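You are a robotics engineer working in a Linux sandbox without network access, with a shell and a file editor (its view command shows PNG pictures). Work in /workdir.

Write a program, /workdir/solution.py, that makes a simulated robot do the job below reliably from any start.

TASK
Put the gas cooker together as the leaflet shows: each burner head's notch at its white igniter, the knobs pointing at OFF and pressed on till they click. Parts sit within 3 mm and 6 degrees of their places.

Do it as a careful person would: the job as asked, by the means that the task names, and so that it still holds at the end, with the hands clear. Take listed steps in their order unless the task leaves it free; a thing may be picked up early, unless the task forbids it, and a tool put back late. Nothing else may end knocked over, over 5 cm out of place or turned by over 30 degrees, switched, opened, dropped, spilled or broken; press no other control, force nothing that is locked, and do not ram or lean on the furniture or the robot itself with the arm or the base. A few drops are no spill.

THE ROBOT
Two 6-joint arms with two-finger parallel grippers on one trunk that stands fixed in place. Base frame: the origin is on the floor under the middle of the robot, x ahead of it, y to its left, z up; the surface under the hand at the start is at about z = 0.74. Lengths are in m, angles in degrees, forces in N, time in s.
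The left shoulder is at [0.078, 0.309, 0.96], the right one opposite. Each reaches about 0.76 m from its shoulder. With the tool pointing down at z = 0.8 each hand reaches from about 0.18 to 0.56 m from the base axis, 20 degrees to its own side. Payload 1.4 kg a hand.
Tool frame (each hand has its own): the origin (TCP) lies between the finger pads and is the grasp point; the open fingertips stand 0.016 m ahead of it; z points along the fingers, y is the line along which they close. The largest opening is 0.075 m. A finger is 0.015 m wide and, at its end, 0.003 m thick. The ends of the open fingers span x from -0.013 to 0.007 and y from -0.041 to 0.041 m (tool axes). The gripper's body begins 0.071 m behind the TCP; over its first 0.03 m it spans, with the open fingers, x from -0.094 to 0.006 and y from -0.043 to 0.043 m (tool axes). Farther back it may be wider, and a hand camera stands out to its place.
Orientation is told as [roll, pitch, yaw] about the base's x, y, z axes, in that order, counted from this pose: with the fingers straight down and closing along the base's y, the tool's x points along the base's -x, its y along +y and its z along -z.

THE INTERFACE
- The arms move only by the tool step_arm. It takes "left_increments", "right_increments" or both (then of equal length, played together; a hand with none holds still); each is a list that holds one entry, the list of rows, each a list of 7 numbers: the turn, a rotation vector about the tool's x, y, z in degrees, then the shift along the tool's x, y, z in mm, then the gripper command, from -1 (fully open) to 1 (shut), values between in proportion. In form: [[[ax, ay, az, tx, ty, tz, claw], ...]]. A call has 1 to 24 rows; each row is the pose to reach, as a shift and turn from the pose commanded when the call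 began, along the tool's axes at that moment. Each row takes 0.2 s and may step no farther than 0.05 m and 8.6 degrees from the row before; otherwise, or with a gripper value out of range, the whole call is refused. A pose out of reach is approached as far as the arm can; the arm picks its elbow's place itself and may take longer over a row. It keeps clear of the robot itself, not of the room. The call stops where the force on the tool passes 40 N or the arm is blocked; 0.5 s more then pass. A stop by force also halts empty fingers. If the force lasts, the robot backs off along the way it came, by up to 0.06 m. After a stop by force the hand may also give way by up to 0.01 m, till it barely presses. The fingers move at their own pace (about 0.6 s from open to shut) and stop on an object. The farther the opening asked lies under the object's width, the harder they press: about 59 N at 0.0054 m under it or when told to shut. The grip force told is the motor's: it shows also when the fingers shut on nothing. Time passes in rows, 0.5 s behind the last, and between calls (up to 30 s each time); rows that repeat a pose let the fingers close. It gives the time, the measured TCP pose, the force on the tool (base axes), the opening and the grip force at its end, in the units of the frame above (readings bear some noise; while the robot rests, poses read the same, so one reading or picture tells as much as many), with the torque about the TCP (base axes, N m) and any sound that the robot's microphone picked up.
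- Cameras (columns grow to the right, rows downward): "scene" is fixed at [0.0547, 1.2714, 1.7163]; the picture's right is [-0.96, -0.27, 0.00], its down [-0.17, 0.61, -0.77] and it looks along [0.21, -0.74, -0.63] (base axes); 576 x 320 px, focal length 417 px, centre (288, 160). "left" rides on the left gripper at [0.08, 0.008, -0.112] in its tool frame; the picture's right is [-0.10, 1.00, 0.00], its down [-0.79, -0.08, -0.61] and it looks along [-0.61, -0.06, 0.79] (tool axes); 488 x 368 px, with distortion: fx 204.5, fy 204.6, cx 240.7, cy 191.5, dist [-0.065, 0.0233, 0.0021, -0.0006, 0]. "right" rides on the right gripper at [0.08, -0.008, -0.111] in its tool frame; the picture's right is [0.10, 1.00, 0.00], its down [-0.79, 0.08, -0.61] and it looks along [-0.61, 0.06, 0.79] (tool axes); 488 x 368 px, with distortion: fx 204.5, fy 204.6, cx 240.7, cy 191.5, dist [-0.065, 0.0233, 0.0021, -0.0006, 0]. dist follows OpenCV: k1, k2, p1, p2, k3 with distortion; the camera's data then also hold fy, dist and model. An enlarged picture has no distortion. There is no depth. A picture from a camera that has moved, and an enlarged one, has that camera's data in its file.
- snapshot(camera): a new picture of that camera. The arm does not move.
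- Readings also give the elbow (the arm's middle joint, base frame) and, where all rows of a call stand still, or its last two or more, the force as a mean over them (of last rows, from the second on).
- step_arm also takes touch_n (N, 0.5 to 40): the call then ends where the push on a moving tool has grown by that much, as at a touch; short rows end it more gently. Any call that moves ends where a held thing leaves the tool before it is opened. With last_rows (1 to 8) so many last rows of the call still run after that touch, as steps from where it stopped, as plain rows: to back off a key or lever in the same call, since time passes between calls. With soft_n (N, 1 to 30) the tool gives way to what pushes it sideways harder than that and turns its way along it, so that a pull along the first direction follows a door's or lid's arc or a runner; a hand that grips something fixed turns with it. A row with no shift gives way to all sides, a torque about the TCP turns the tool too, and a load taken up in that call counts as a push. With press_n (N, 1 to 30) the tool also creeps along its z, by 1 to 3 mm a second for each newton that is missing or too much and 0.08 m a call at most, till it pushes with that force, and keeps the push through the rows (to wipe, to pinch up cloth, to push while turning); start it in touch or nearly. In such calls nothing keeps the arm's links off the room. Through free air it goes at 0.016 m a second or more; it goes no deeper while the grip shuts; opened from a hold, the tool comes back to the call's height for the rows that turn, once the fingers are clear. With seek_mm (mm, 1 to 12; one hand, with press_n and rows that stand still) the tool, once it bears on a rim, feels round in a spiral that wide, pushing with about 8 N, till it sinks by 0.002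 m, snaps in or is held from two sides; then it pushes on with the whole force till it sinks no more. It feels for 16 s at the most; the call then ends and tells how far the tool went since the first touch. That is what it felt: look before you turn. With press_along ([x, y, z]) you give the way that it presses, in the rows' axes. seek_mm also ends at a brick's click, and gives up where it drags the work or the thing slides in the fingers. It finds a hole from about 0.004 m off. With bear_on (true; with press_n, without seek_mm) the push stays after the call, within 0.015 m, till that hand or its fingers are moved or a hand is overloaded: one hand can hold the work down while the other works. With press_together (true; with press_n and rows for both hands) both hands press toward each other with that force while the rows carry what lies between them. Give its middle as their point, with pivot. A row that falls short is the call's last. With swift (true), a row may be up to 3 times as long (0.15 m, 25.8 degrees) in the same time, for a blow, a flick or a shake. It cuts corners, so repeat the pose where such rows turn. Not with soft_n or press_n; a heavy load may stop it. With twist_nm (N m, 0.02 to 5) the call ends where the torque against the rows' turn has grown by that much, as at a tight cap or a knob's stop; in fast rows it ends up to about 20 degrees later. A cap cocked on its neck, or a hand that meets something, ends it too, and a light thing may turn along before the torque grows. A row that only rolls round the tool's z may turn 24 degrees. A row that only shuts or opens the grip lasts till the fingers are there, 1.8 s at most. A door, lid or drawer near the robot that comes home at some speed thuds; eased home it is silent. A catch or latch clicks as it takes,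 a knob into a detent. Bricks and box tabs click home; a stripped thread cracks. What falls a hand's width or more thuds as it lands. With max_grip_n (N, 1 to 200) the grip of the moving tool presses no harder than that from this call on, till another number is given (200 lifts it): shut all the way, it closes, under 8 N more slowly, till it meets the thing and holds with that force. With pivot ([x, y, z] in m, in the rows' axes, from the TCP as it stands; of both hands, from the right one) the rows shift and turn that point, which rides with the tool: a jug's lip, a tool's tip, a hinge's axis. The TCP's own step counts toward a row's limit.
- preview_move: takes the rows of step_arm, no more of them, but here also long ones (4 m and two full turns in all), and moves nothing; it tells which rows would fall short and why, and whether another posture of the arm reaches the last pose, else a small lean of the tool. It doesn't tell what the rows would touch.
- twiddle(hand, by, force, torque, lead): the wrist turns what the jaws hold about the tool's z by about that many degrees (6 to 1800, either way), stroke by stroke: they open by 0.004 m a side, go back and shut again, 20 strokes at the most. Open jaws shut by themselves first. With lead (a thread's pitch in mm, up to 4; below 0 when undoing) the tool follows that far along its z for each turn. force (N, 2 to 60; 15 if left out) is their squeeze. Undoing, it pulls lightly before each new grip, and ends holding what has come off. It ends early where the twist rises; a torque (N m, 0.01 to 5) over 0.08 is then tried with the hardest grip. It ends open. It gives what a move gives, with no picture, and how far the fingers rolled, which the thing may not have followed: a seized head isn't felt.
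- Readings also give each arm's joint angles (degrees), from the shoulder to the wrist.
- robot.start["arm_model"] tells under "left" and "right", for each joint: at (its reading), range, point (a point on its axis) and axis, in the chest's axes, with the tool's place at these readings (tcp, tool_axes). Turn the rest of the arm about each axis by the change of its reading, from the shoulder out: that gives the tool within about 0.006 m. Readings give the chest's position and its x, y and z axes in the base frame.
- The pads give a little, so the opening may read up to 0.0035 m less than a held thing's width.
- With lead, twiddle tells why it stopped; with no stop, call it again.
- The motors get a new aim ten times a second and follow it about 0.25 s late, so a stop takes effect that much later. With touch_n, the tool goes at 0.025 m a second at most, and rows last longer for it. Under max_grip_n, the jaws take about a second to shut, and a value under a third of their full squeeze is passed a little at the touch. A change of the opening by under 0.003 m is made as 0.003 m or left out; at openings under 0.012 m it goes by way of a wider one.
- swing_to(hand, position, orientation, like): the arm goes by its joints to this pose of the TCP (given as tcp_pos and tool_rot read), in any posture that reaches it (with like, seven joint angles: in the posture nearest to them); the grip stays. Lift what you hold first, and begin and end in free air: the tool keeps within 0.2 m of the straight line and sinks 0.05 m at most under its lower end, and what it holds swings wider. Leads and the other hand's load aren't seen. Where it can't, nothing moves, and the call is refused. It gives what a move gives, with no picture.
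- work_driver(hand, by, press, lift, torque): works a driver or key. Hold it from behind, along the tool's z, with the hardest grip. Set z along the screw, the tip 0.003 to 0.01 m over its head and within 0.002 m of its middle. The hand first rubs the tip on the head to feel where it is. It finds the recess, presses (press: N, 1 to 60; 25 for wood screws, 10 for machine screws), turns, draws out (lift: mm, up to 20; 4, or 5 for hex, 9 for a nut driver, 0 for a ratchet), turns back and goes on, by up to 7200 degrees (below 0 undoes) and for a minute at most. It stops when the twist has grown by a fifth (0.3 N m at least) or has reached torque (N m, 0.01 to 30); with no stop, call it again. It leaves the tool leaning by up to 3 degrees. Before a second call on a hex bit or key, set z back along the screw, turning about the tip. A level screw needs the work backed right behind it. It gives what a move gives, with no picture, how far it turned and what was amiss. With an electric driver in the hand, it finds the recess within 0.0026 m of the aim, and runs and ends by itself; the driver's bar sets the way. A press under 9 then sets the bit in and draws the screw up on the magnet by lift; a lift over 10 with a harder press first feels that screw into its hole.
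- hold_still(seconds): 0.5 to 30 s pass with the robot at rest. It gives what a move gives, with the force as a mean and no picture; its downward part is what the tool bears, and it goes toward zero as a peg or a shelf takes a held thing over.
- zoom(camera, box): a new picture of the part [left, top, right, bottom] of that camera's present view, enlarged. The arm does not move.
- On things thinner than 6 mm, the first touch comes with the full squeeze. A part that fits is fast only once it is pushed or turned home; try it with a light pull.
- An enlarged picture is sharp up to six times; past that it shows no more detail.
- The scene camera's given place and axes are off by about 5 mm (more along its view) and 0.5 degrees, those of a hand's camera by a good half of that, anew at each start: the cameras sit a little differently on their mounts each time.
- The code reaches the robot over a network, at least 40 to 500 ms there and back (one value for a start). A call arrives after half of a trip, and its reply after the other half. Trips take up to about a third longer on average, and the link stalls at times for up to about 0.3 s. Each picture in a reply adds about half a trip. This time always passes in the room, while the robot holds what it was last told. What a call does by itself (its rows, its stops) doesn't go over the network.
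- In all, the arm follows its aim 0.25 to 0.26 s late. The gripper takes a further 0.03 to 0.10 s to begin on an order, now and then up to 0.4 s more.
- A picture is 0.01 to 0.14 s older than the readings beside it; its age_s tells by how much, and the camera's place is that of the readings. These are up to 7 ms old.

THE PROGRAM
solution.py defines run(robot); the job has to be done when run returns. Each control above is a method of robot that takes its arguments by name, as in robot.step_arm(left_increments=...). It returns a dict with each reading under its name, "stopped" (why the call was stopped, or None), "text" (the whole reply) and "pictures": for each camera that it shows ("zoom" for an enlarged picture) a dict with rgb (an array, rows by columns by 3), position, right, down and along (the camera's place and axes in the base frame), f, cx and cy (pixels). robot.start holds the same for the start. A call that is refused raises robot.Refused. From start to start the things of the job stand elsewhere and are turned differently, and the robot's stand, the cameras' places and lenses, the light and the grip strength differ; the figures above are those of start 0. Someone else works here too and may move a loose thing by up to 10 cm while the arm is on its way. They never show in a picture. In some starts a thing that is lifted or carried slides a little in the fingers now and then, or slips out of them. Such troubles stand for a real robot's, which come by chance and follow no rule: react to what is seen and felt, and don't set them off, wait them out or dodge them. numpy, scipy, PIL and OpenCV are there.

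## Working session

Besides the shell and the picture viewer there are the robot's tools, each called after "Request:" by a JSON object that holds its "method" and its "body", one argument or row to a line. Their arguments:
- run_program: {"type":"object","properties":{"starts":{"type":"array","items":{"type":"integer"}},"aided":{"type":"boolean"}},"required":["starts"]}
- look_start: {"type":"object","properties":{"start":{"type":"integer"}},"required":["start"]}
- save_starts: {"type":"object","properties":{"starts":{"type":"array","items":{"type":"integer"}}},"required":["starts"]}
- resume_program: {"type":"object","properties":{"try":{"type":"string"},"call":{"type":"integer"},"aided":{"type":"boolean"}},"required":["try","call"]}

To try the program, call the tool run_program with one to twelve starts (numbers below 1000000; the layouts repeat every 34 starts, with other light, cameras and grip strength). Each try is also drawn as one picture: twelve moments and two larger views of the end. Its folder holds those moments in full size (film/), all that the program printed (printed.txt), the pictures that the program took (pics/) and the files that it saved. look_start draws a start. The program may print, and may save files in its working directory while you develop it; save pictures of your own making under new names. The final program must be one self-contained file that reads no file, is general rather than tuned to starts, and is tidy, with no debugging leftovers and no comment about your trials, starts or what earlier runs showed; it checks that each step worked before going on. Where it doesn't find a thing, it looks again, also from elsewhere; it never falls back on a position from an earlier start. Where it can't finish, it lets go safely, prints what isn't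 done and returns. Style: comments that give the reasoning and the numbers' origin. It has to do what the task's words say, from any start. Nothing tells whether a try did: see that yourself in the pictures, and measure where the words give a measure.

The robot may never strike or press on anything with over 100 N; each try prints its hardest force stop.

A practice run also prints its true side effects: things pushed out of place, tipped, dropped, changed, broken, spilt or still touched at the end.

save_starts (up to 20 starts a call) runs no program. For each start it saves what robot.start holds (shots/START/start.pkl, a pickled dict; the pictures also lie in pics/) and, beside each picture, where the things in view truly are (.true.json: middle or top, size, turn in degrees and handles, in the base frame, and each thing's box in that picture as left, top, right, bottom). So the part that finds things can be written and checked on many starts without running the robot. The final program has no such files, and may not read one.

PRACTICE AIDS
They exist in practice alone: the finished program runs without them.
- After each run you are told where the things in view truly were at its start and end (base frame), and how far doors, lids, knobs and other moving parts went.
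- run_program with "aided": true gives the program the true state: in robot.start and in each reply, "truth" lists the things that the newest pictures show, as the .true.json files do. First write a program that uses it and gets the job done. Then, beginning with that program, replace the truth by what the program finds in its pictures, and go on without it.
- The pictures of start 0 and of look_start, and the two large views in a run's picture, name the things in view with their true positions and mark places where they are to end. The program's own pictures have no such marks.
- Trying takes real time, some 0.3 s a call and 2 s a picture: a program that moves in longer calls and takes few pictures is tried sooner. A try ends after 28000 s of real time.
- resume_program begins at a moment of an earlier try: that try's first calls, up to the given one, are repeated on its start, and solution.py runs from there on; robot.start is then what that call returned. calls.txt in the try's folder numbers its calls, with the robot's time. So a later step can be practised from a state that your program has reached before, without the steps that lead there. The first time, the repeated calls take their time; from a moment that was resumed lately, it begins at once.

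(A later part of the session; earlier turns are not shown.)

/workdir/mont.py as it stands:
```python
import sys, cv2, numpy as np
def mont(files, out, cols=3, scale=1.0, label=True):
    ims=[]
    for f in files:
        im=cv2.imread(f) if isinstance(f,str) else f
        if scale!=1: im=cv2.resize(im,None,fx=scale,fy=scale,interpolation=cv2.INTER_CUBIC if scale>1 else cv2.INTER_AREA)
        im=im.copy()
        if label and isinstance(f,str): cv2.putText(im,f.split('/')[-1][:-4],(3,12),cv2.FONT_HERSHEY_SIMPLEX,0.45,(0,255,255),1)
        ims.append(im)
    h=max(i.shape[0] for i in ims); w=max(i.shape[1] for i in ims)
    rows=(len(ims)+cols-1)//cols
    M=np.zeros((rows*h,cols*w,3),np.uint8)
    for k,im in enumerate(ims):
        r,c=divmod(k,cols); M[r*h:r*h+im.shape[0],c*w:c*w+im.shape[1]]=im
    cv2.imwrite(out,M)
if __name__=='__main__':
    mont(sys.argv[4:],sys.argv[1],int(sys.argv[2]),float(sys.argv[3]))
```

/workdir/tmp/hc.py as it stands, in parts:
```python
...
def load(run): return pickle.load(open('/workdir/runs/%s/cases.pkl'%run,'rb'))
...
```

Request:
{"method": "run_program", "body": {
  "starts": [145,146,147,148,149,150,151,152,153,154,155,156]
}}

```text
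start 145: the program ran to its end; ended at 1115 s after 411 calls; force stops 0; side effects: cooker small head on the floor; picture: runs/037_start145/film.png
truly, at the start (base frame, m): gas cooker middle [0.493, 0.131, 0.786], turned -90.0 degrees; burner tray middle [0.338, 0.596, 0.747], turned 105.0 degrees; large burner head middle [0.309, -0.016, 0.753], turned -128.0 degrees; brass flame ring middle [0.39, -0.147, 0.747], turned -91.0 degrees; large burner cap middle [0.442, 0.437, 0.747], turned -158.0 degrees; pan support middle [0.609, 0.488, 0.77], turned 158.0 degrees; burner tray middle [0.365, -0.29, 0.747], turned 35.0 degrees; small burner head middle [0.257, 0.349, 0.753], turned 121.0 degrees; small burner cap middle [0.257, 0.075, 0.747], turned -86.0 degrees; pan support middle [0.632, -0.249, 0.77], turned -162.0 degrees; control knob middle [0.309, 0.151, 0.75], turned -140.0 degrees; control knob middle [0.282, 0.28, 0.75], turned -17.0 degrees
truly, at the end (base frame, m): gas cooker middle [0.493, 0.131, 0.786], turned -90.0 degrees; burner tray middle [0.529, 0.245, 0.809], turned 43.0 degrees; large burner head middle [0.53, 0.244, 0.823], turned -90.0 degrees; brass flame ring middle [0.39, -0.147, 0.747], turned -91.0 degrees; large burner cap middle [0.442, 0.437, 0.747], turned -158.0 degrees; pan support middle [0.609, 0.488, 0.77], turned 158.0 degrees; burner tray middle [0.528, 0.04, 0.809], turned 155.0 degrees; small burner cap middle [0.257, 0.075, 0.747], turned -86.0 degrees; pan support middle [0.632, -0.249, 0.77], turned -162.0 degrees; control knob middle [0.309, 0.151, 0.75], turned -140.0 degrees; control knob middle [0.282, 0.28, 0.75], turned -17.0 degrees
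Trying anew, as a move ended early: stopped in row 7 (left hand): the held thing left the tool; the commanded pose is now the measured one.
Trying anew, as neither hand can get at the small head.
Trying anew, as neither hand can get at the small head.
Trying anew, as neither hand can get at the small head.
Stopped, as neither hand can get at the small head.
Not put on: small head.
Not put on: flame ring.
Not put on: large cap.
Not put on: small cap.
Not put on: pan support.
Not put on: pan support.
Not put on: knob.
Not put on: knob.

start 146: the program ran to its end; ended at 637 s after 494 calls; force stops 0; side effects: none; picture: runs/037_start146/film.png
truly, at the start (base frame, m): gas cooker middle [0.431, 0.091, 0.786], turned -91.0 degrees; burner tray middle [0.255, 0.505, 0.747], turned -89.0 degrees; large burner head middle [0.245, -0.079, 0.753], turned -94.0 degrees; brass flame ring middle [0.234, 0.031, 0.747], turned 165.0 degrees; large burner cap middle [0.232, 0.252, 0.747], turned -89.0 degrees; pan support middle [0.451, 0.46, 0.77], turned 160.0 degrees; burner tray middle [0.29, -0.269, 0.747], turned 172.0 degrees; small burner head middle [0.215, 0.358, 0.753], turned -66.0 degrees; small burner cap middle [0.426, -0.176, 0.747], turned 160.0 degrees; pan support middle [0.514, -0.33, 0.77], turned 48.0 degrees; control knob middle [0.197, 0.108, 0.75], turned -71.0 degrees; control knob middle [0.233, 0.173, 0.75], turned -140.0 degrees
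truly, at the end (base frame, m): gas cooker middle [0.431, 0.091, 0.786], turned -91.0 degrees; burner tray middle [0.468, 0.203, 0.809], turned 178.0 degrees; large burner head middle [0.468, 0.204, 0.823], turned -92.0 degrees; brass flame ring middle [0.467, 0.204, 0.837], turned -97.0 degrees; large burner cap middle [0.467, 0.204, 0.846], turned -100.0 degrees; pan support middle [0.468, 0.204, 0.832], turned 89.0 degrees; burner tray middle [0.465, -0.001, 0.809], turned -60.0 degrees; small burner head middle [0.465, 0.0, 0.823], turned -91.0 degrees; small burner cap middle [0.465, 0.0, 0.837], turned 179.0 degrees; pan support middle [0.464, -0.002, 0.832], turned 89.0 degrees; control knob middle [0.34, 0.058, 0.816], turned -90.0 degrees; control knob middle [0.342, 0.15, 0.816], turned -92.0 degrees
The cooker is put together.

start 147: the program ran to its end; ended at 639 s after 494 calls; force stops 0; side effects: none; picture: runs/037_start147/film.png
truly, at the start (base frame, m): gas cooker middle [0.616, 0.18, 0.786], turned 99.0 degrees; burner tray middle [0.421, 0.673, 0.747], turned -67.0 degrees; large burner head middle [0.384, -0.037, 0.753], turned -177.0 degrees; brass flame ring middle [0.388, 0.078, 0.747], turned -105.0 degrees; large burner cap middle [0.388, 0.419, 0.747], turned -165.0 degrees; pan support middle [0.642, 0.621, 0.77], turned -36.0 degrees; burner tray middle [0.44, -0.207, 0.747], turned 57.0 degrees; small burner head middle [0.373, 0.505, 0.753], turned 173.0 degrees; small burner cap middle [0.357, 0.177, 0.747], turned -99.0 degrees; pan support middle [0.694, -0.171, 0.77], turned -2.0 degrees; control knob middle [0.398, 0.254, 0.75], turned 36.0 degrees; control knob middle [0.375, 0.325, 0.75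], turned 37.0 degrees
truly, at the end (base frame, m): gas cooker middle [0.616, 0.18, 0.786], turned 99.0 degrees; burner tray middle [0.566, 0.264, 0.809], turned -119.0 degrees; large burner head middle [0.597, 0.062, 0.823], turned 99.0 degrees; brass flame ring middle [0.597, 0.063, 0.837], turned -94.0 degrees; large burner cap middle [0.597, 0.063, 0.846], turned 154.0 degrees; pan support middle [0.564, 0.265, 0.832], turned -81.0 degrees; burner tray middle [0.598, 0.062, 0.809], turned 93.0 degrees; small burner head middle [0.566, 0.264, 0.823], turned 99.0 degrees; small burner cap middle [0.566, 0.264, 0.837], turned -80.0 degrees; pan support middle [0.597, 0.061, 0.832], turned 9.0 degrees; control knob middle [0.714, 0.137, 0.816], turned 99.0 degrees; control knob middle [0.7, 0.228, 0.816], turned 99.0 degrees
The cooker is put together.

start 148: the program ran to its end; ended at 546 s after 485 calls; force stops 0; side effects: none; picture: runs/037_start148/film.png
truly, at the start (base frame, m): gas cooker middle [0.424, 0.282, 0.786], turned 88.0 degrees; burner tray middle [0.26, 0.655, 0.747], turned 16.0 degrees; large burner head middle [0.226, 0.023, 0.753], turned -3.0 degrees; brass flame ring middle [0.209, 0.116, 0.747], turned -88.0 degrees; large burner cap middle [0.23, 0.402, 0.747], turned -96.0 degrees; pan support middle [0.44, 0.61, 0.77], turned -175.0 degrees; burner tray middle [0.312, -0.181, 0.747], turned -115.0 degrees; small burner head middle [0.213, 0.518, 0.753], turned -57.0 degrees; small burner cap middle [0.229, 0.185, 0.747], turned -88.0 degrees; pan support middle [0.563, -0.062, 0.77], turned -3.0 degrees; control knob middle [0.215, 0.25, 0.75], turned -116.0 degrees; control knob middle [0.244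, 0.324, 0.75], turned -50.0 degrees; cooker leaflet middle [0.707, 0.246, 0.873], turned -87.0 degrees
truly, at the end (base frame, m): gas cooker middle [0.425, 0.283, 0.786], turned 88.0 degrees; burner tray middle [0.392, 0.374, 0.809], turned -33.0 degrees; large burner head middle [0.386, 0.17, 0.823], turned 89.0 degrees; brass flame ring middle [0.385, 0.171, 0.837], turned 28.0 degrees; large burner cap middle [0.385, 0.171, 0.846], turned -128.0 degrees; pan support middle [0.391, 0.375, 0.832], turned 178.0 degrees; burner tray middle [0.385, 0.17, 0.809], turned 5.0 degrees; small burner head middle [0.392, 0.375, 0.823], turned 89.0 degrees; small burner cap middle [0.392, 0.375, 0.837], turned 20.0 degrees; pan support middle [0.384, 0.169, 0.832], turned -2.0 degrees; control knob middle [0.513, 0.223, 0.816], turned 88.0 degrees; control knob middle [0.516, 0.315, 0.816], turned 88.0 degrees
Trying anew, as the robot's body is in the way.
The cooker is put together.

start 149: the program ran to its end; ended at 717 s after 513 calls; force stops 0; side effects: none; picture: runs/037_start149/film.png
truly, at the start (base frame, m): gas cooker middle [0.571, 0.238, 0.786], turned 85.0 degrees; burner tray middle [0.486, 0.699, 0.747], turned 91.0 degrees; large burner head middle [0.342, -0.009, 0.753], turned -136.0 degrees; brass flame ring middle [0.349, 0.118, 0.747], turned -94.0 degrees; large burner cap middle [0.37, 0.466, 0.747], turned -52.0 degrees; pan support middle [0.755, 0.572, 0.77], turned 95.0 degrees; burner tray middle [0.473, -0.175, 0.747], turned 16.0 degrees; small burner head middle [0.325, 0.573, 0.753], turned -178.0 degrees; small burner cap middle [0.327, 0.19, 0.747], turned -90.0 degrees; pan support middle [0.675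, -0.171, 0.77], turned -29.0 degrees; control knob middle [0.308, 0.259, 0.75], turned -36.0 degrees; control knob middle [0.374, 0.354, 0.75], turned -88.0 degrees
truly, at the end (base frame, m): gas cooker middle [0.571, 0.238, 0.786], turned 85.0 degrees; burner tray middle [0.542, 0.331, 0.809], turned 46.0 degrees; large burner head middle [0.526, 0.127, 0.823], turned 85.0 degrees; brass flame ring middle [0.526, 0.127, 0.837], turned -88.0 degrees; large burner cap middle [0.525, 0.127, 0.846], turned -106.0 degrees; pan support middle [0.541, 0.331, 0.832], turned 85.0 degrees; burner tray middle [0.526, 0.127, 0.809], turned 43.0 degrees; small burner head middle [0.542, 0.331, 0.823], turned 85.0 degrees; small burner cap middle [0.542, 0.331, 0.837], turned -65.0 degrees; pan support middle [0.524, 0.127, 0.832], turned -4.0 degrees; control knob middle [0.656, 0.173, 0.816], turned 85.0 degrees; control knob middle [0.664, 0.265, 0.816], turned 86.0 degrees
Trying anew, as the pan support is not seen in the fingers.
The cooker is put together.

start 150: the program ran to its end; ended at 521 s after 478 calls; force stops 0; side effects: none; picture: runs/037_start150/film.png
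truly, at the start (base frame, m): gas cooker middle [0.613, 0.128, 0.786], turned -92.0 degrees; burner tray middle [0.448, 0.606, 0.747], turned -165.0 degrees; large burner head middle [0.423, -0.07, 0.753], turned -112.0 degrees; brass flame ring middle [0.357, 0.021, 0.747], turned -92.0 degrees; large burner cap middle [0.417, 0.309, 0.747], turned -95.0 degrees; pan support middle [0.68, 0.603, 0.77], turned -134.0 degrees; burner tray middle [0.416, -0.281, 0.747], turned 50.0 degrees; small burner head middle [0.522, 0.454, 0.753], turned 108.0 degrees; small burner cap middle [0.433, 0.063, 0.747], turned -68.0 degrees; pan support middle [0.625, -0.291, 0.77], turned -110.0 degrees; control knob middle [0.378, 0.144, 0.75], turned -86.0 degrees; control knob middle [0.43, 0.155, 0.75], turned -92.0 degrees
truly, at the end (base frame, m): gas cooker middle [0.613, 0.128, 0.786], turned -92.0 degrees; burner tray middle [0.652, 0.24, 0.809], turned 154.0 degrees; large burner head middle [0.652, 0.24, 0.823], turned -93.0 degrees; brass flame ring middle [0.652, 0.24, 0.837], turned -54.0 degrees; large burner cap middle [0.652, 0.24, 0.846], turned -98.0 degrees; pan support middle [0.651, 0.241, 0.832], turned 178.0 degrees; burner tray middle [0.645, 0.035, 0.809], turned 89.0 degrees; small burner head middle [0.646, 0.036, 0.823], turned -92.0 degrees; small burner cap middle [0.646, 0.036, 0.837], turned -64.0 degrees; pan support middle [0.646, 0.035, 0.832], turned -92.0 degrees; control knob middle [0.521, 0.096, 0.816], turned -91.0 degrees; control knob middle [0.525, 0.188, 0.816], turned -92.0 degrees
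The cooker is put together.

start 151: the program ran to its end; ended at 493 s after 466 calls; force stops 0; side effects: none; picture: runs/037_start151/film.png
truly, at the start (base frame, m): gas cooker middle [0.505, 0.266, 0.786], turned -85.0 degrees; burner tray middle [0.344, 0.745, 0.747], turned 157.0 degrees; large burner head middle [0.291, -0.029, 0.753], turned -90.0 degrees; brass flame ring middle [0.281, 0.093, 0.747], turned -70.0 degrees; large burner cap middle [0.283, 0.439, 0.747], turned -86.0 degrees; pan support middle [0.583, 0.61, 0.77], turned -93.0 degrees; burner tray middle [0.342, -0.204, 0.747], turned 161.0 degrees; small burner head middle [0.409, 0.58, 0.753], turned 35.0 degrees; small burner cap middle [0.294, 0.233, 0.747], turned -91.0 degrees; pan support middle [0.544, -0.136, 0.77], turned -87.0 degrees; control knob middle [0.321, 0.308, 0.75], turned 25.0 degrees; control knob middle [0.253, 0.339, 0.75], turned 66.0 degrees
truly, at the end (base frame, m): gas cooker middle [0.505, 0.266, 0.786], turned -85.0 degrees; burner tray middle [0.53, 0.382, 0.809], turned 108.0 degrees; large burner head middle [0.531, 0.381, 0.823], turned -87.0 degrees; brass flame ring middle [0.531, 0.381, 0.837], turned 6.0 degrees; large burner cap middle [0.531, 0.382, 0.846], turned -151.0 degrees; pan support middle [0.531, 0.381, 0.832], turned -85.0 degrees; burner tray middle [0.548, 0.179, 0.809], turned -92.0 degrees; small burner head middle [0.548, 0.179, 0.823], turned -85.0 degrees; small burner cap middle [0.548, 0.179, 0.837], turned -65.0 degrees; pan support middle [0.547, 0.179, 0.832], turned -85.0 degrees; control knob middle [0.418, 0.224, 0.816], turned -85.0 degrees; control knob middle [0.41, 0.315, 0.816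], turned -87.0 degrees
The cooker is put together.

start 152: the program ran to its end; ended at 538 s after 449 calls; force stops 0; side effects: none; picture: runs/037_start152/film.png
truly, at the start (base frame, m): gas cooker middle [0.595, 0.13, 0.786], turned -91.0 degrees; burner tray middle [0.466, 0.63, 0.747], turned -76.0 degrees; large burner head middle [0.38, -0.092, 0.753], turned -14.0 degrees; brass flame ring middle [0.399, 0.0, 0.747], turned -105.0 degrees; large burner cap middle [0.564, 0.398, 0.747], turned -176.0 degrees; pan support middle [0.667, 0.551, 0.77], turned 30.0 degrees; burner tray middle [0.491, -0.311, 0.747], turned -106.0 degrees; small burner head middle [0.422, 0.44, 0.753], turned 117.0 degrees; small burner cap middle [0.417, 0.131, 0.747], turned -89.0 degrees; pan support middle [0.685, -0.266, 0.77], turned -73.0 degrees; control knob middle [0.351, 0.131, 0.75], turned 133.0 degrees; control knob middle [0.391, 0.206, 0.75], turned -94.0 degrees
truly, at the end (base frame, m): gas cooker middle [0.595, 0.13, 0.786], turned -91.0 degrees; burner tray middle [0.632, 0.243, 0.809], turned -118.0 degrees; large burner head middle [0.633, 0.242, 0.823], turned -91.0 degrees; brass flame ring middle [0.633, 0.243, 0.837], turned -67.0 degrees; large burner cap middle [0.633, 0.243, 0.846], turned 172.0 degrees; pan support middle [0.633, 0.244, 0.832], turned -1.0 degrees; burner tray middle [0.629, 0.038, 0.809], turned -69.0 degrees; small burner head middle [0.63, 0.038, 0.823], turned -91.0 degrees; small burner cap middle [0.631, 0.038, 0.837], turned -83.0 degrees; pan support middle [0.629, 0.037, 0.832], turned -1.0 degrees; control knob middle [0.505, 0.096, 0.816], turned -90.0 degrees
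The cooker is put together.

start 153: the program ran to its end; ended at 635 s after 459 calls; force stops 0; side effects: none; picture: runs/037_start153/film.png
truly, at the start (base frame, m): gas cooker middle [0.595, 0.204, 0.786], turned -91.0 degrees; burner tray middle [0.442, 0.646, 0.747], turned 172.0 degrees; large burner head middle [0.369, -0.036, 0.753], turned 167.0 degrees; brass flame ring middle [0.395, 0.067, 0.747], turned -83.0 degrees; large burner cap middle [0.379, 0.456, 0.747], turned -81.0 degrees; pan support middle [0.638, 0.635, 0.77], turned 148.0 degrees; burner tray middle [0.416, -0.185, 0.747], turned -108.0 degrees; small burner head middle [0.458, 0.479, 0.753], turned -4.0 degrees; small burner cap middle [0.381, 0.145, 0.747], turned -89.0 degrees; pan support middle [0.638, -0.131, 0.77], turned 138.0 degrees; control knob middle [0.397, 0.209, 0.75], turned -83.0 degrees; control knob middle [0.4, 0.273, 0.75], turned -50.0 degrees
truly, at the end (base frame, m): gas cooker middle [0.595, 0.204, 0.786], turned -91.0 degrees; burner tray middle [0.633, 0.316, 0.809], turned 120.0 degrees; large burner head middle [0.634, 0.317, 0.823], turned -91.0 degrees; brass flame ring middle [0.633, 0.316, 0.837], turned -44.0 degrees; large burner cap middle [0.634, 0.316, 0.846], turned -103.0 degrees; pan support middle [0.633, 0.315, 0.832], turned 179.0 degrees; burner tray middle [0.629, 0.112, 0.809], turned -101.0 degrees; small burner head middle [0.63, 0.113, 0.823], turned -91.0 degrees; small burner cap middle [0.629, 0.112, 0.837], turned -79.0 degrees; pan support middle [0.628, 0.111, 0.832], turned 179.0 degrees; control knob middle [0.504, 0.171, 0.816], turned -91.0 degrees; control knob middle [0.506, 0.263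, 0.816], turned -92.0 degrees
Trying anew, as something keeps the hand from the pan support.
The cooker is put together.

start 154: the program ran to its end; ended at 714 s after 490 calls; force stops 0; side effects: none; picture: runs/037_start154/film.png
truly, at the start (base frame, m): gas cooker middle [0.584, 0.149, 0.786], turned -82.0 degrees; burner tray middle [0.447, 0.616, 0.747], turned -180.0 degrees; large burner head middle [0.438, -0.175, 0.753], turned 173.0 degrees; brass flame ring middle [0.319, -0.021, 0.747], turned 169.0 degrees; large burner cap middle [0.541, 0.439, 0.747], turned -17.0 degrees; pan support middle [0.711, 0.615, 0.77], turned -117.0 degrees; burner tray middle [0.439, -0.32, 0.747], turned -119.0 degrees; small burner head middle [0.398, 0.48, 0.753], turned -174.0 degrees; small burner cap middle [0.366, 0.082, 0.747], turned -79.0 degrees; pan support middle [0.726, -0.188, 0.77], turned -5.0 degrees; control knob middle [0.39, 0.241, 0.75], turned -92.0 degrees; control knob middle [0.379, 0.176, 0.75], turned 57.0 degrees
truly, at the end (base frame, m): gas cooker middle [0.584, 0.149, 0.786], turned -82.0 degrees; burner tray middle [0.603, 0.266, 0.809], turned 131.0 degrees; large burner head middle [0.604, 0.266, 0.823], turned -82.0 degrees; brass flame ring middle [0.604, 0.266, 0.837], turned -153.0 degrees; large burner cap middle [0.604, 0.266, 0.846], turned -38.0 degrees; pan support middle [0.602, 0.267, 0.832], turned -172.0 degrees; burner tray middle [0.632, 0.064, 0.809], turned -90.0 degrees; small burner head middle [0.633, 0.064, 0.823], turned -81.0 degrees; small burner cap middle [0.632, 0.064, 0.837], turned -57.0 degrees; pan support middle [0.631, 0.062, 0.832], turned 9.0 degrees; control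 knob middle [0.487, 0.193, 0.816], turned -82.0 degrees
The cooker is put together.

start 155: the program ran to its end; ended at 593 s after 551 calls; force stops 0; side effects: none; picture: runs/037_start155/film.png
truly, at the start (base frame, m): gas cooker middle [0.472, 0.112, 0.786], turned -92.0 degrees; burner tray middle [0.3, 0.614, 0.747], turned -148.0 degrees; large burner head middle [0.29, -0.074, 0.753], turned -17.0 degrees; brass flame ring middle [0.26, 0.047, 0.747], turned -74.0 degrees; large burner cap middle [0.533, 0.45, 0.747], turned 175.0 degrees; pan support middle [0.498, 0.643, 0.77], turned 166.0 degrees; burner tray middle [0.369, -0.223, 0.747], turned 72.0 degrees; small burner head middle [0.337, 0.438, 0.753], turned 76.0 degrees; small burner cap middle [0.284, 0.13, 0.747], turned -103.0 degrees; pan support middle [0.595, -0.231, 0.77], turned 5.0 degrees; control knob middle [0.272, 0.205, 0.75], turned -132.0 degrees; control knob middle [0.294, 0.368, 0.75], turned -80.0 degrees
truly, at the end (base frame, m): gas cooker middle [0.472, 0.112, 0.786], turned -92.0 degrees; burner tray middle [0.511, 0.225, 0.809], turned 151.0 degrees; large burner head middle [0.511, 0.225, 0.823], turned -92.0 degrees; brass flame ring middle [0.511, 0.225, 0.837], turned 52.0 degrees; large burner cap middle [0.51, 0.225, 0.846], turned 144.0 degrees; pan support middle [0.511, 0.225, 0.832], turned 88.0 degrees; burner tray middle [0.505, 0.02, 0.809], turned 121.0 degrees; small burner head middle [0.505, 0.02, 0.823], turned -93.0 degrees; small burner cap middle [0.505, 0.02, 0.837], turned -64.0 degrees; pan support middle [0.504, 0.019, 0.832], turned -2.0 degrees; control knob middle [0.381, 0.08, 0.816], turned -95.0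 degrees; control knob middle [0.384, 0.172, 0.816], turned -94.0 degrees
Trying anew, as a move ended early: stopped in row 1 (left hand): the held thing left the tool; the commanded pose is now the measured one.
Trying anew, as a move ended early: stopped in row 3 (right hand): the held thing left the tool; the commanded pose is now the measured one.
The cooker is put together.

start 156: the program ran to its end; ended at 524 s after 446 calls; force stops 0; side effects: none; picture: runs/037_start156/film.png
truly, at the start (base frame, m): gas cooker middle [0.517, 0.189, 0.786], turned -90.0 degrees; burner tray middle [0.327, 0.656, 0.747], turned -157.0 degrees; large burner head middle [0.33, -0.041, 0.753], turned -123.0 degrees; brass flame ring middle [0.327, 0.065, 0.747], turned -90.0 degrees; large burner cap middle [0.339, 0.368, 0.747], turned -78.0 degrees; pan support middle [0.519, 0.591, 0.77], turned -169.0 degrees; burner tray middle [0.363, -0.215, 0.747], turned -92.0 degrees; small burner head middle [0.339, 0.456, 0.753], turned -150.0 degrees; small burner cap middle [0.327, 0.14, 0.747], turned -90.0 degrees; pan support middle [0.61, -0.158, 0.77], turned 41.0 degrees; control knob middle [0.34, 0.206, 0.75], turned -164.0 degrees; control knob middle [0.338, 0.274, 0.75], turned 142.0 degrees
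truly, at the end (base frame, m): gas cooker middle [0.517, 0.189, 0.786], turned -90.0 degrees; burner tray middle [0.552, 0.302, 0.809], turned 152.0 degrees; large burner head middle [0.553, 0.302, 0.823], turned -90.0 degrees; brass flame ring middle [0.553, 0.302, 0.837], turned -71.0 degrees; large burner cap middle [0.553, 0.302, 0.846], turned -88.0 degrees; pan support middle [0.553, 0.301, 0.832], turned 180.0 degrees; burner tray middle [0.552, 0.098, 0.809], turned 9.0 degrees; small burner head middle [0.553, 0.098, 0.823], turned -90.0 degrees; small burner cap middle [0.553, 0.097, 0.837], turned -80.0 degrees; pan support middle [0.552, 0.097, 0.832], turned 90.0 degrees; control knob middle [0.427, 0.154, 0.816], turned -91.0 degrees; control knob middle [0.427, 0.246, 0.816], turned -90.0 degrees
The cooker is put together.
```

```bash
cd /workdir; ls runs/037_start145 runs/037_start145/film; ls runs/037_start145/pics | wc -l; grep -n -i "left the tool\|thud\|heard" runs/037_start145/calls.txt | head; sed -n '150,215p' runs/037_start145/calls.txt | cut -c1-150
```

```text
runs/037_start145:
calls.txt
film
film.png
pics
printed.txt
solution.py

runs/037_start145/film:
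00_0s.png
01_34s.png
02_79s.png
03_121s.png
04_172s.png
05_245s.png
06_393s.png
07_551s.png
08_685s.png
09_806s.png
10_1001s.png
11_1115s.png
468
150 199.9 s zoom
151 200.2 s snapshot
152 201.6 s step_arm
153 201.8 s zoom
154 202.2 s snapshot
155 203.8 s step_arm
156 203.9 s zoom
157 204.3 s snapshot
158 208.5 s step_arm
159 208.7 s zoom
160 209.0 s snapshot
161 210.9 s step_arm
162 211.9 s step_arm
163 212.9 s step_arm
164 214.1 s step_arm
165 214.3 s zoom
166 214.6 s snapshot
167 219.4 s step_arm
168 219.6 s zoom
169 221.0 s step_arm
170 221.2 s preview_move
171 222.7 s step_arm
172 222.9 s zoom
173 224.2 s step_arm
174 225.1 s step_arm
175 225.9 s step_arm
176 227.8 s step_arm
177 228.8 s step_arm
178 229.0 s zoom
179 232.3 s step_arm
180 233.1 s swing_to
181 234.2 s step_arm
182 236.2 s step_arm
183 236.3 s zoom
184 240.4 s zoom
185 244.7 s step_arm
186 244.9 s zoom
187 250.9 s step_arm
188 251.1 s zoom
189 258.0 s zoom
190 265.4 s step_arm
191 265.6 s zoom
192 269.7 s zoom
193 273.4 s zoom
194 277.1 s zoom
195 280.6 s zoom
196 284.7 s zoom
197 293.5 s step_arm
198 293.7 s zoom
199 304.1 s step_arm
200 304.2 s zoom
201 311.8 s step_arm
202 312.0 s zoom
203 322.3 s step_arm
204 322.5 s zoom
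205 331.2 s step_arm
206 331.4 s zoom
207 341.6 s step_arm
208 341.7 s zoom
209 351.0 s step_arm
210 352.7 s step_arm
211 352.9 s zoom
212 358.3 s step_arm
213 358.4 s zoom
214 364.1 s step_arm
215 364.2 s zoom
```

View /workdir/runs/037_start145/film.png

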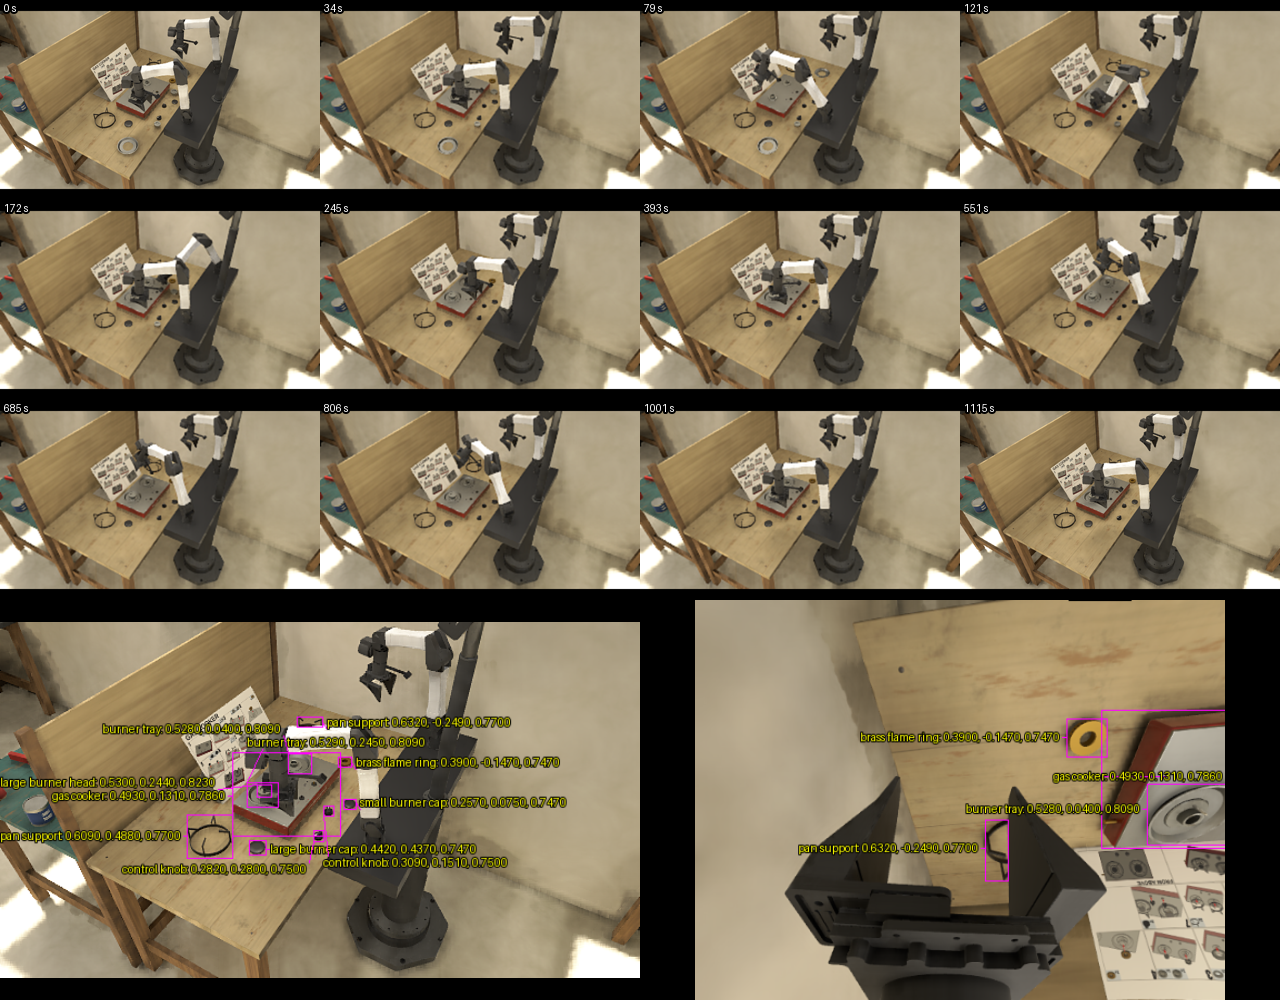

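```bash
cd /workdir; ls runs/037_start145/pics | grep png | sed -n '88,112p' | tr '\n' ' '
```

```text
188_left.png 193_zoom.png 194_left.png 196_zoom.png 201_zoom.png 207_zoom.png 213_zoom.png 214_zoom.png 217_zoom.png 219_zoom.png 220_zoom.png 223_zoom.png 224_zoom.png 225_zoom.png 227_zoom.png 228_zoom.png 229_zoom.png 232_zoom.png 234_zoom.png 237_zoom.png 239_zoom.png 242_zoom.png 244_zoom.png 248_zoom.png 250_zoom.png 
```

```bash
cd /workdir; P=runs/037_start145/pics; python mont.py tmp/m.png 3 0.8 $P/196_zoom.png $P/201_zoom.png $P/207_zoom.png $P/213_zoom.png $P/214_zoom.png $P/217_zoom.png; for f in 196 201 207 213 217; do python -c "
import json;d=json.load(open('$P/${f}_zoom.json'));print($f,d.get('position'),d.get('along'),d.get('f'))"; done
```

```text
196 [0.2131, 0.3078, 0.9458] [0.2909, 0.3922, -0.8727] 788.4
201 [0.2095, 0.3047, 0.9035] [0.2871, 0.3912, -0.8744] 880.4
207 [0.2139, 0.3043, 0.9012] [0.2952, 0.3925, -0.8711] 699.4
213 [0.1727, 0.3263, 1.0991] [0.6495, 0.1264, -0.7498] 457.8
217 [0.1915, 0.3027, 1.0968] [0.6523, -0.0114, -0.758] 479.3
```

View /workdir/tmp/m.png

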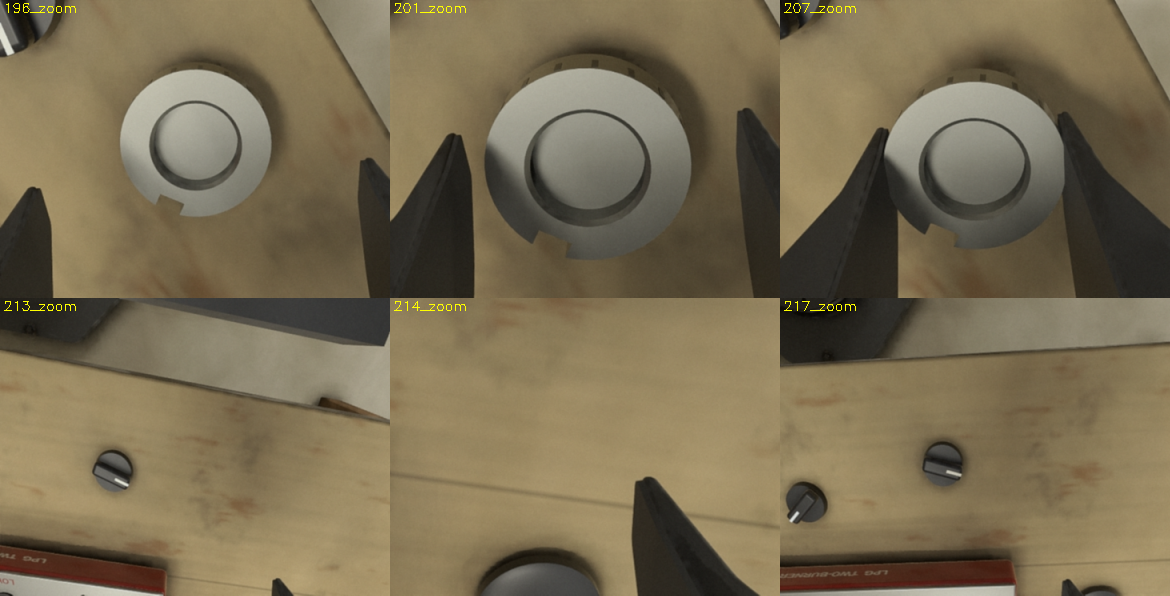

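```bash
cd /workdir; for s in 152 154; do ls runs/037_start$s/pics | grep png | tail -26 | tr '\n' ' '; echo; done; A=$(ls runs/037_start152/pics/*.png | tail -18); python mont.py tmp/m.png 6 0.45 $A; A=$(ls runs/037_start154/pics/*.png | tail -18); python mont.py tmp/m2.png 6 0.45 $A
```

```text
452_zoom.png 453_left.png 454_zoom.png 456_zoom.png 457_left.png 458_zoom.png 460_zoom.png 461_left.png 462_zoom.png 464_zoom.png 465_left.png 466_zoom.png 473_zoom.png 474_left.png 476_zoom.png 477_left.png 479_zoom.png 480_left.png 482_zoom.png 483_left.png 485_zoom.png 486_left.png 488_zoom.png 489_left.png 491_zoom.png 492_left.png 
495_zoom.png 496_left.png 497_zoom.png 499_zoom.png 500_left.png 501_zoom.png 504_zoom.png 505_left.png 506_zoom.png 508_zoom.png 509_left.png 510_zoom.png 516_zoom.png 517_left.png 519_zoom.png 520_left.png 522_zoom.png 523_left.png 525_zoom.png 526_left.png 528_zoom.png 529_left.png 532_zoom.png 533_left.png 535_zoom.png 536_left.png 
```

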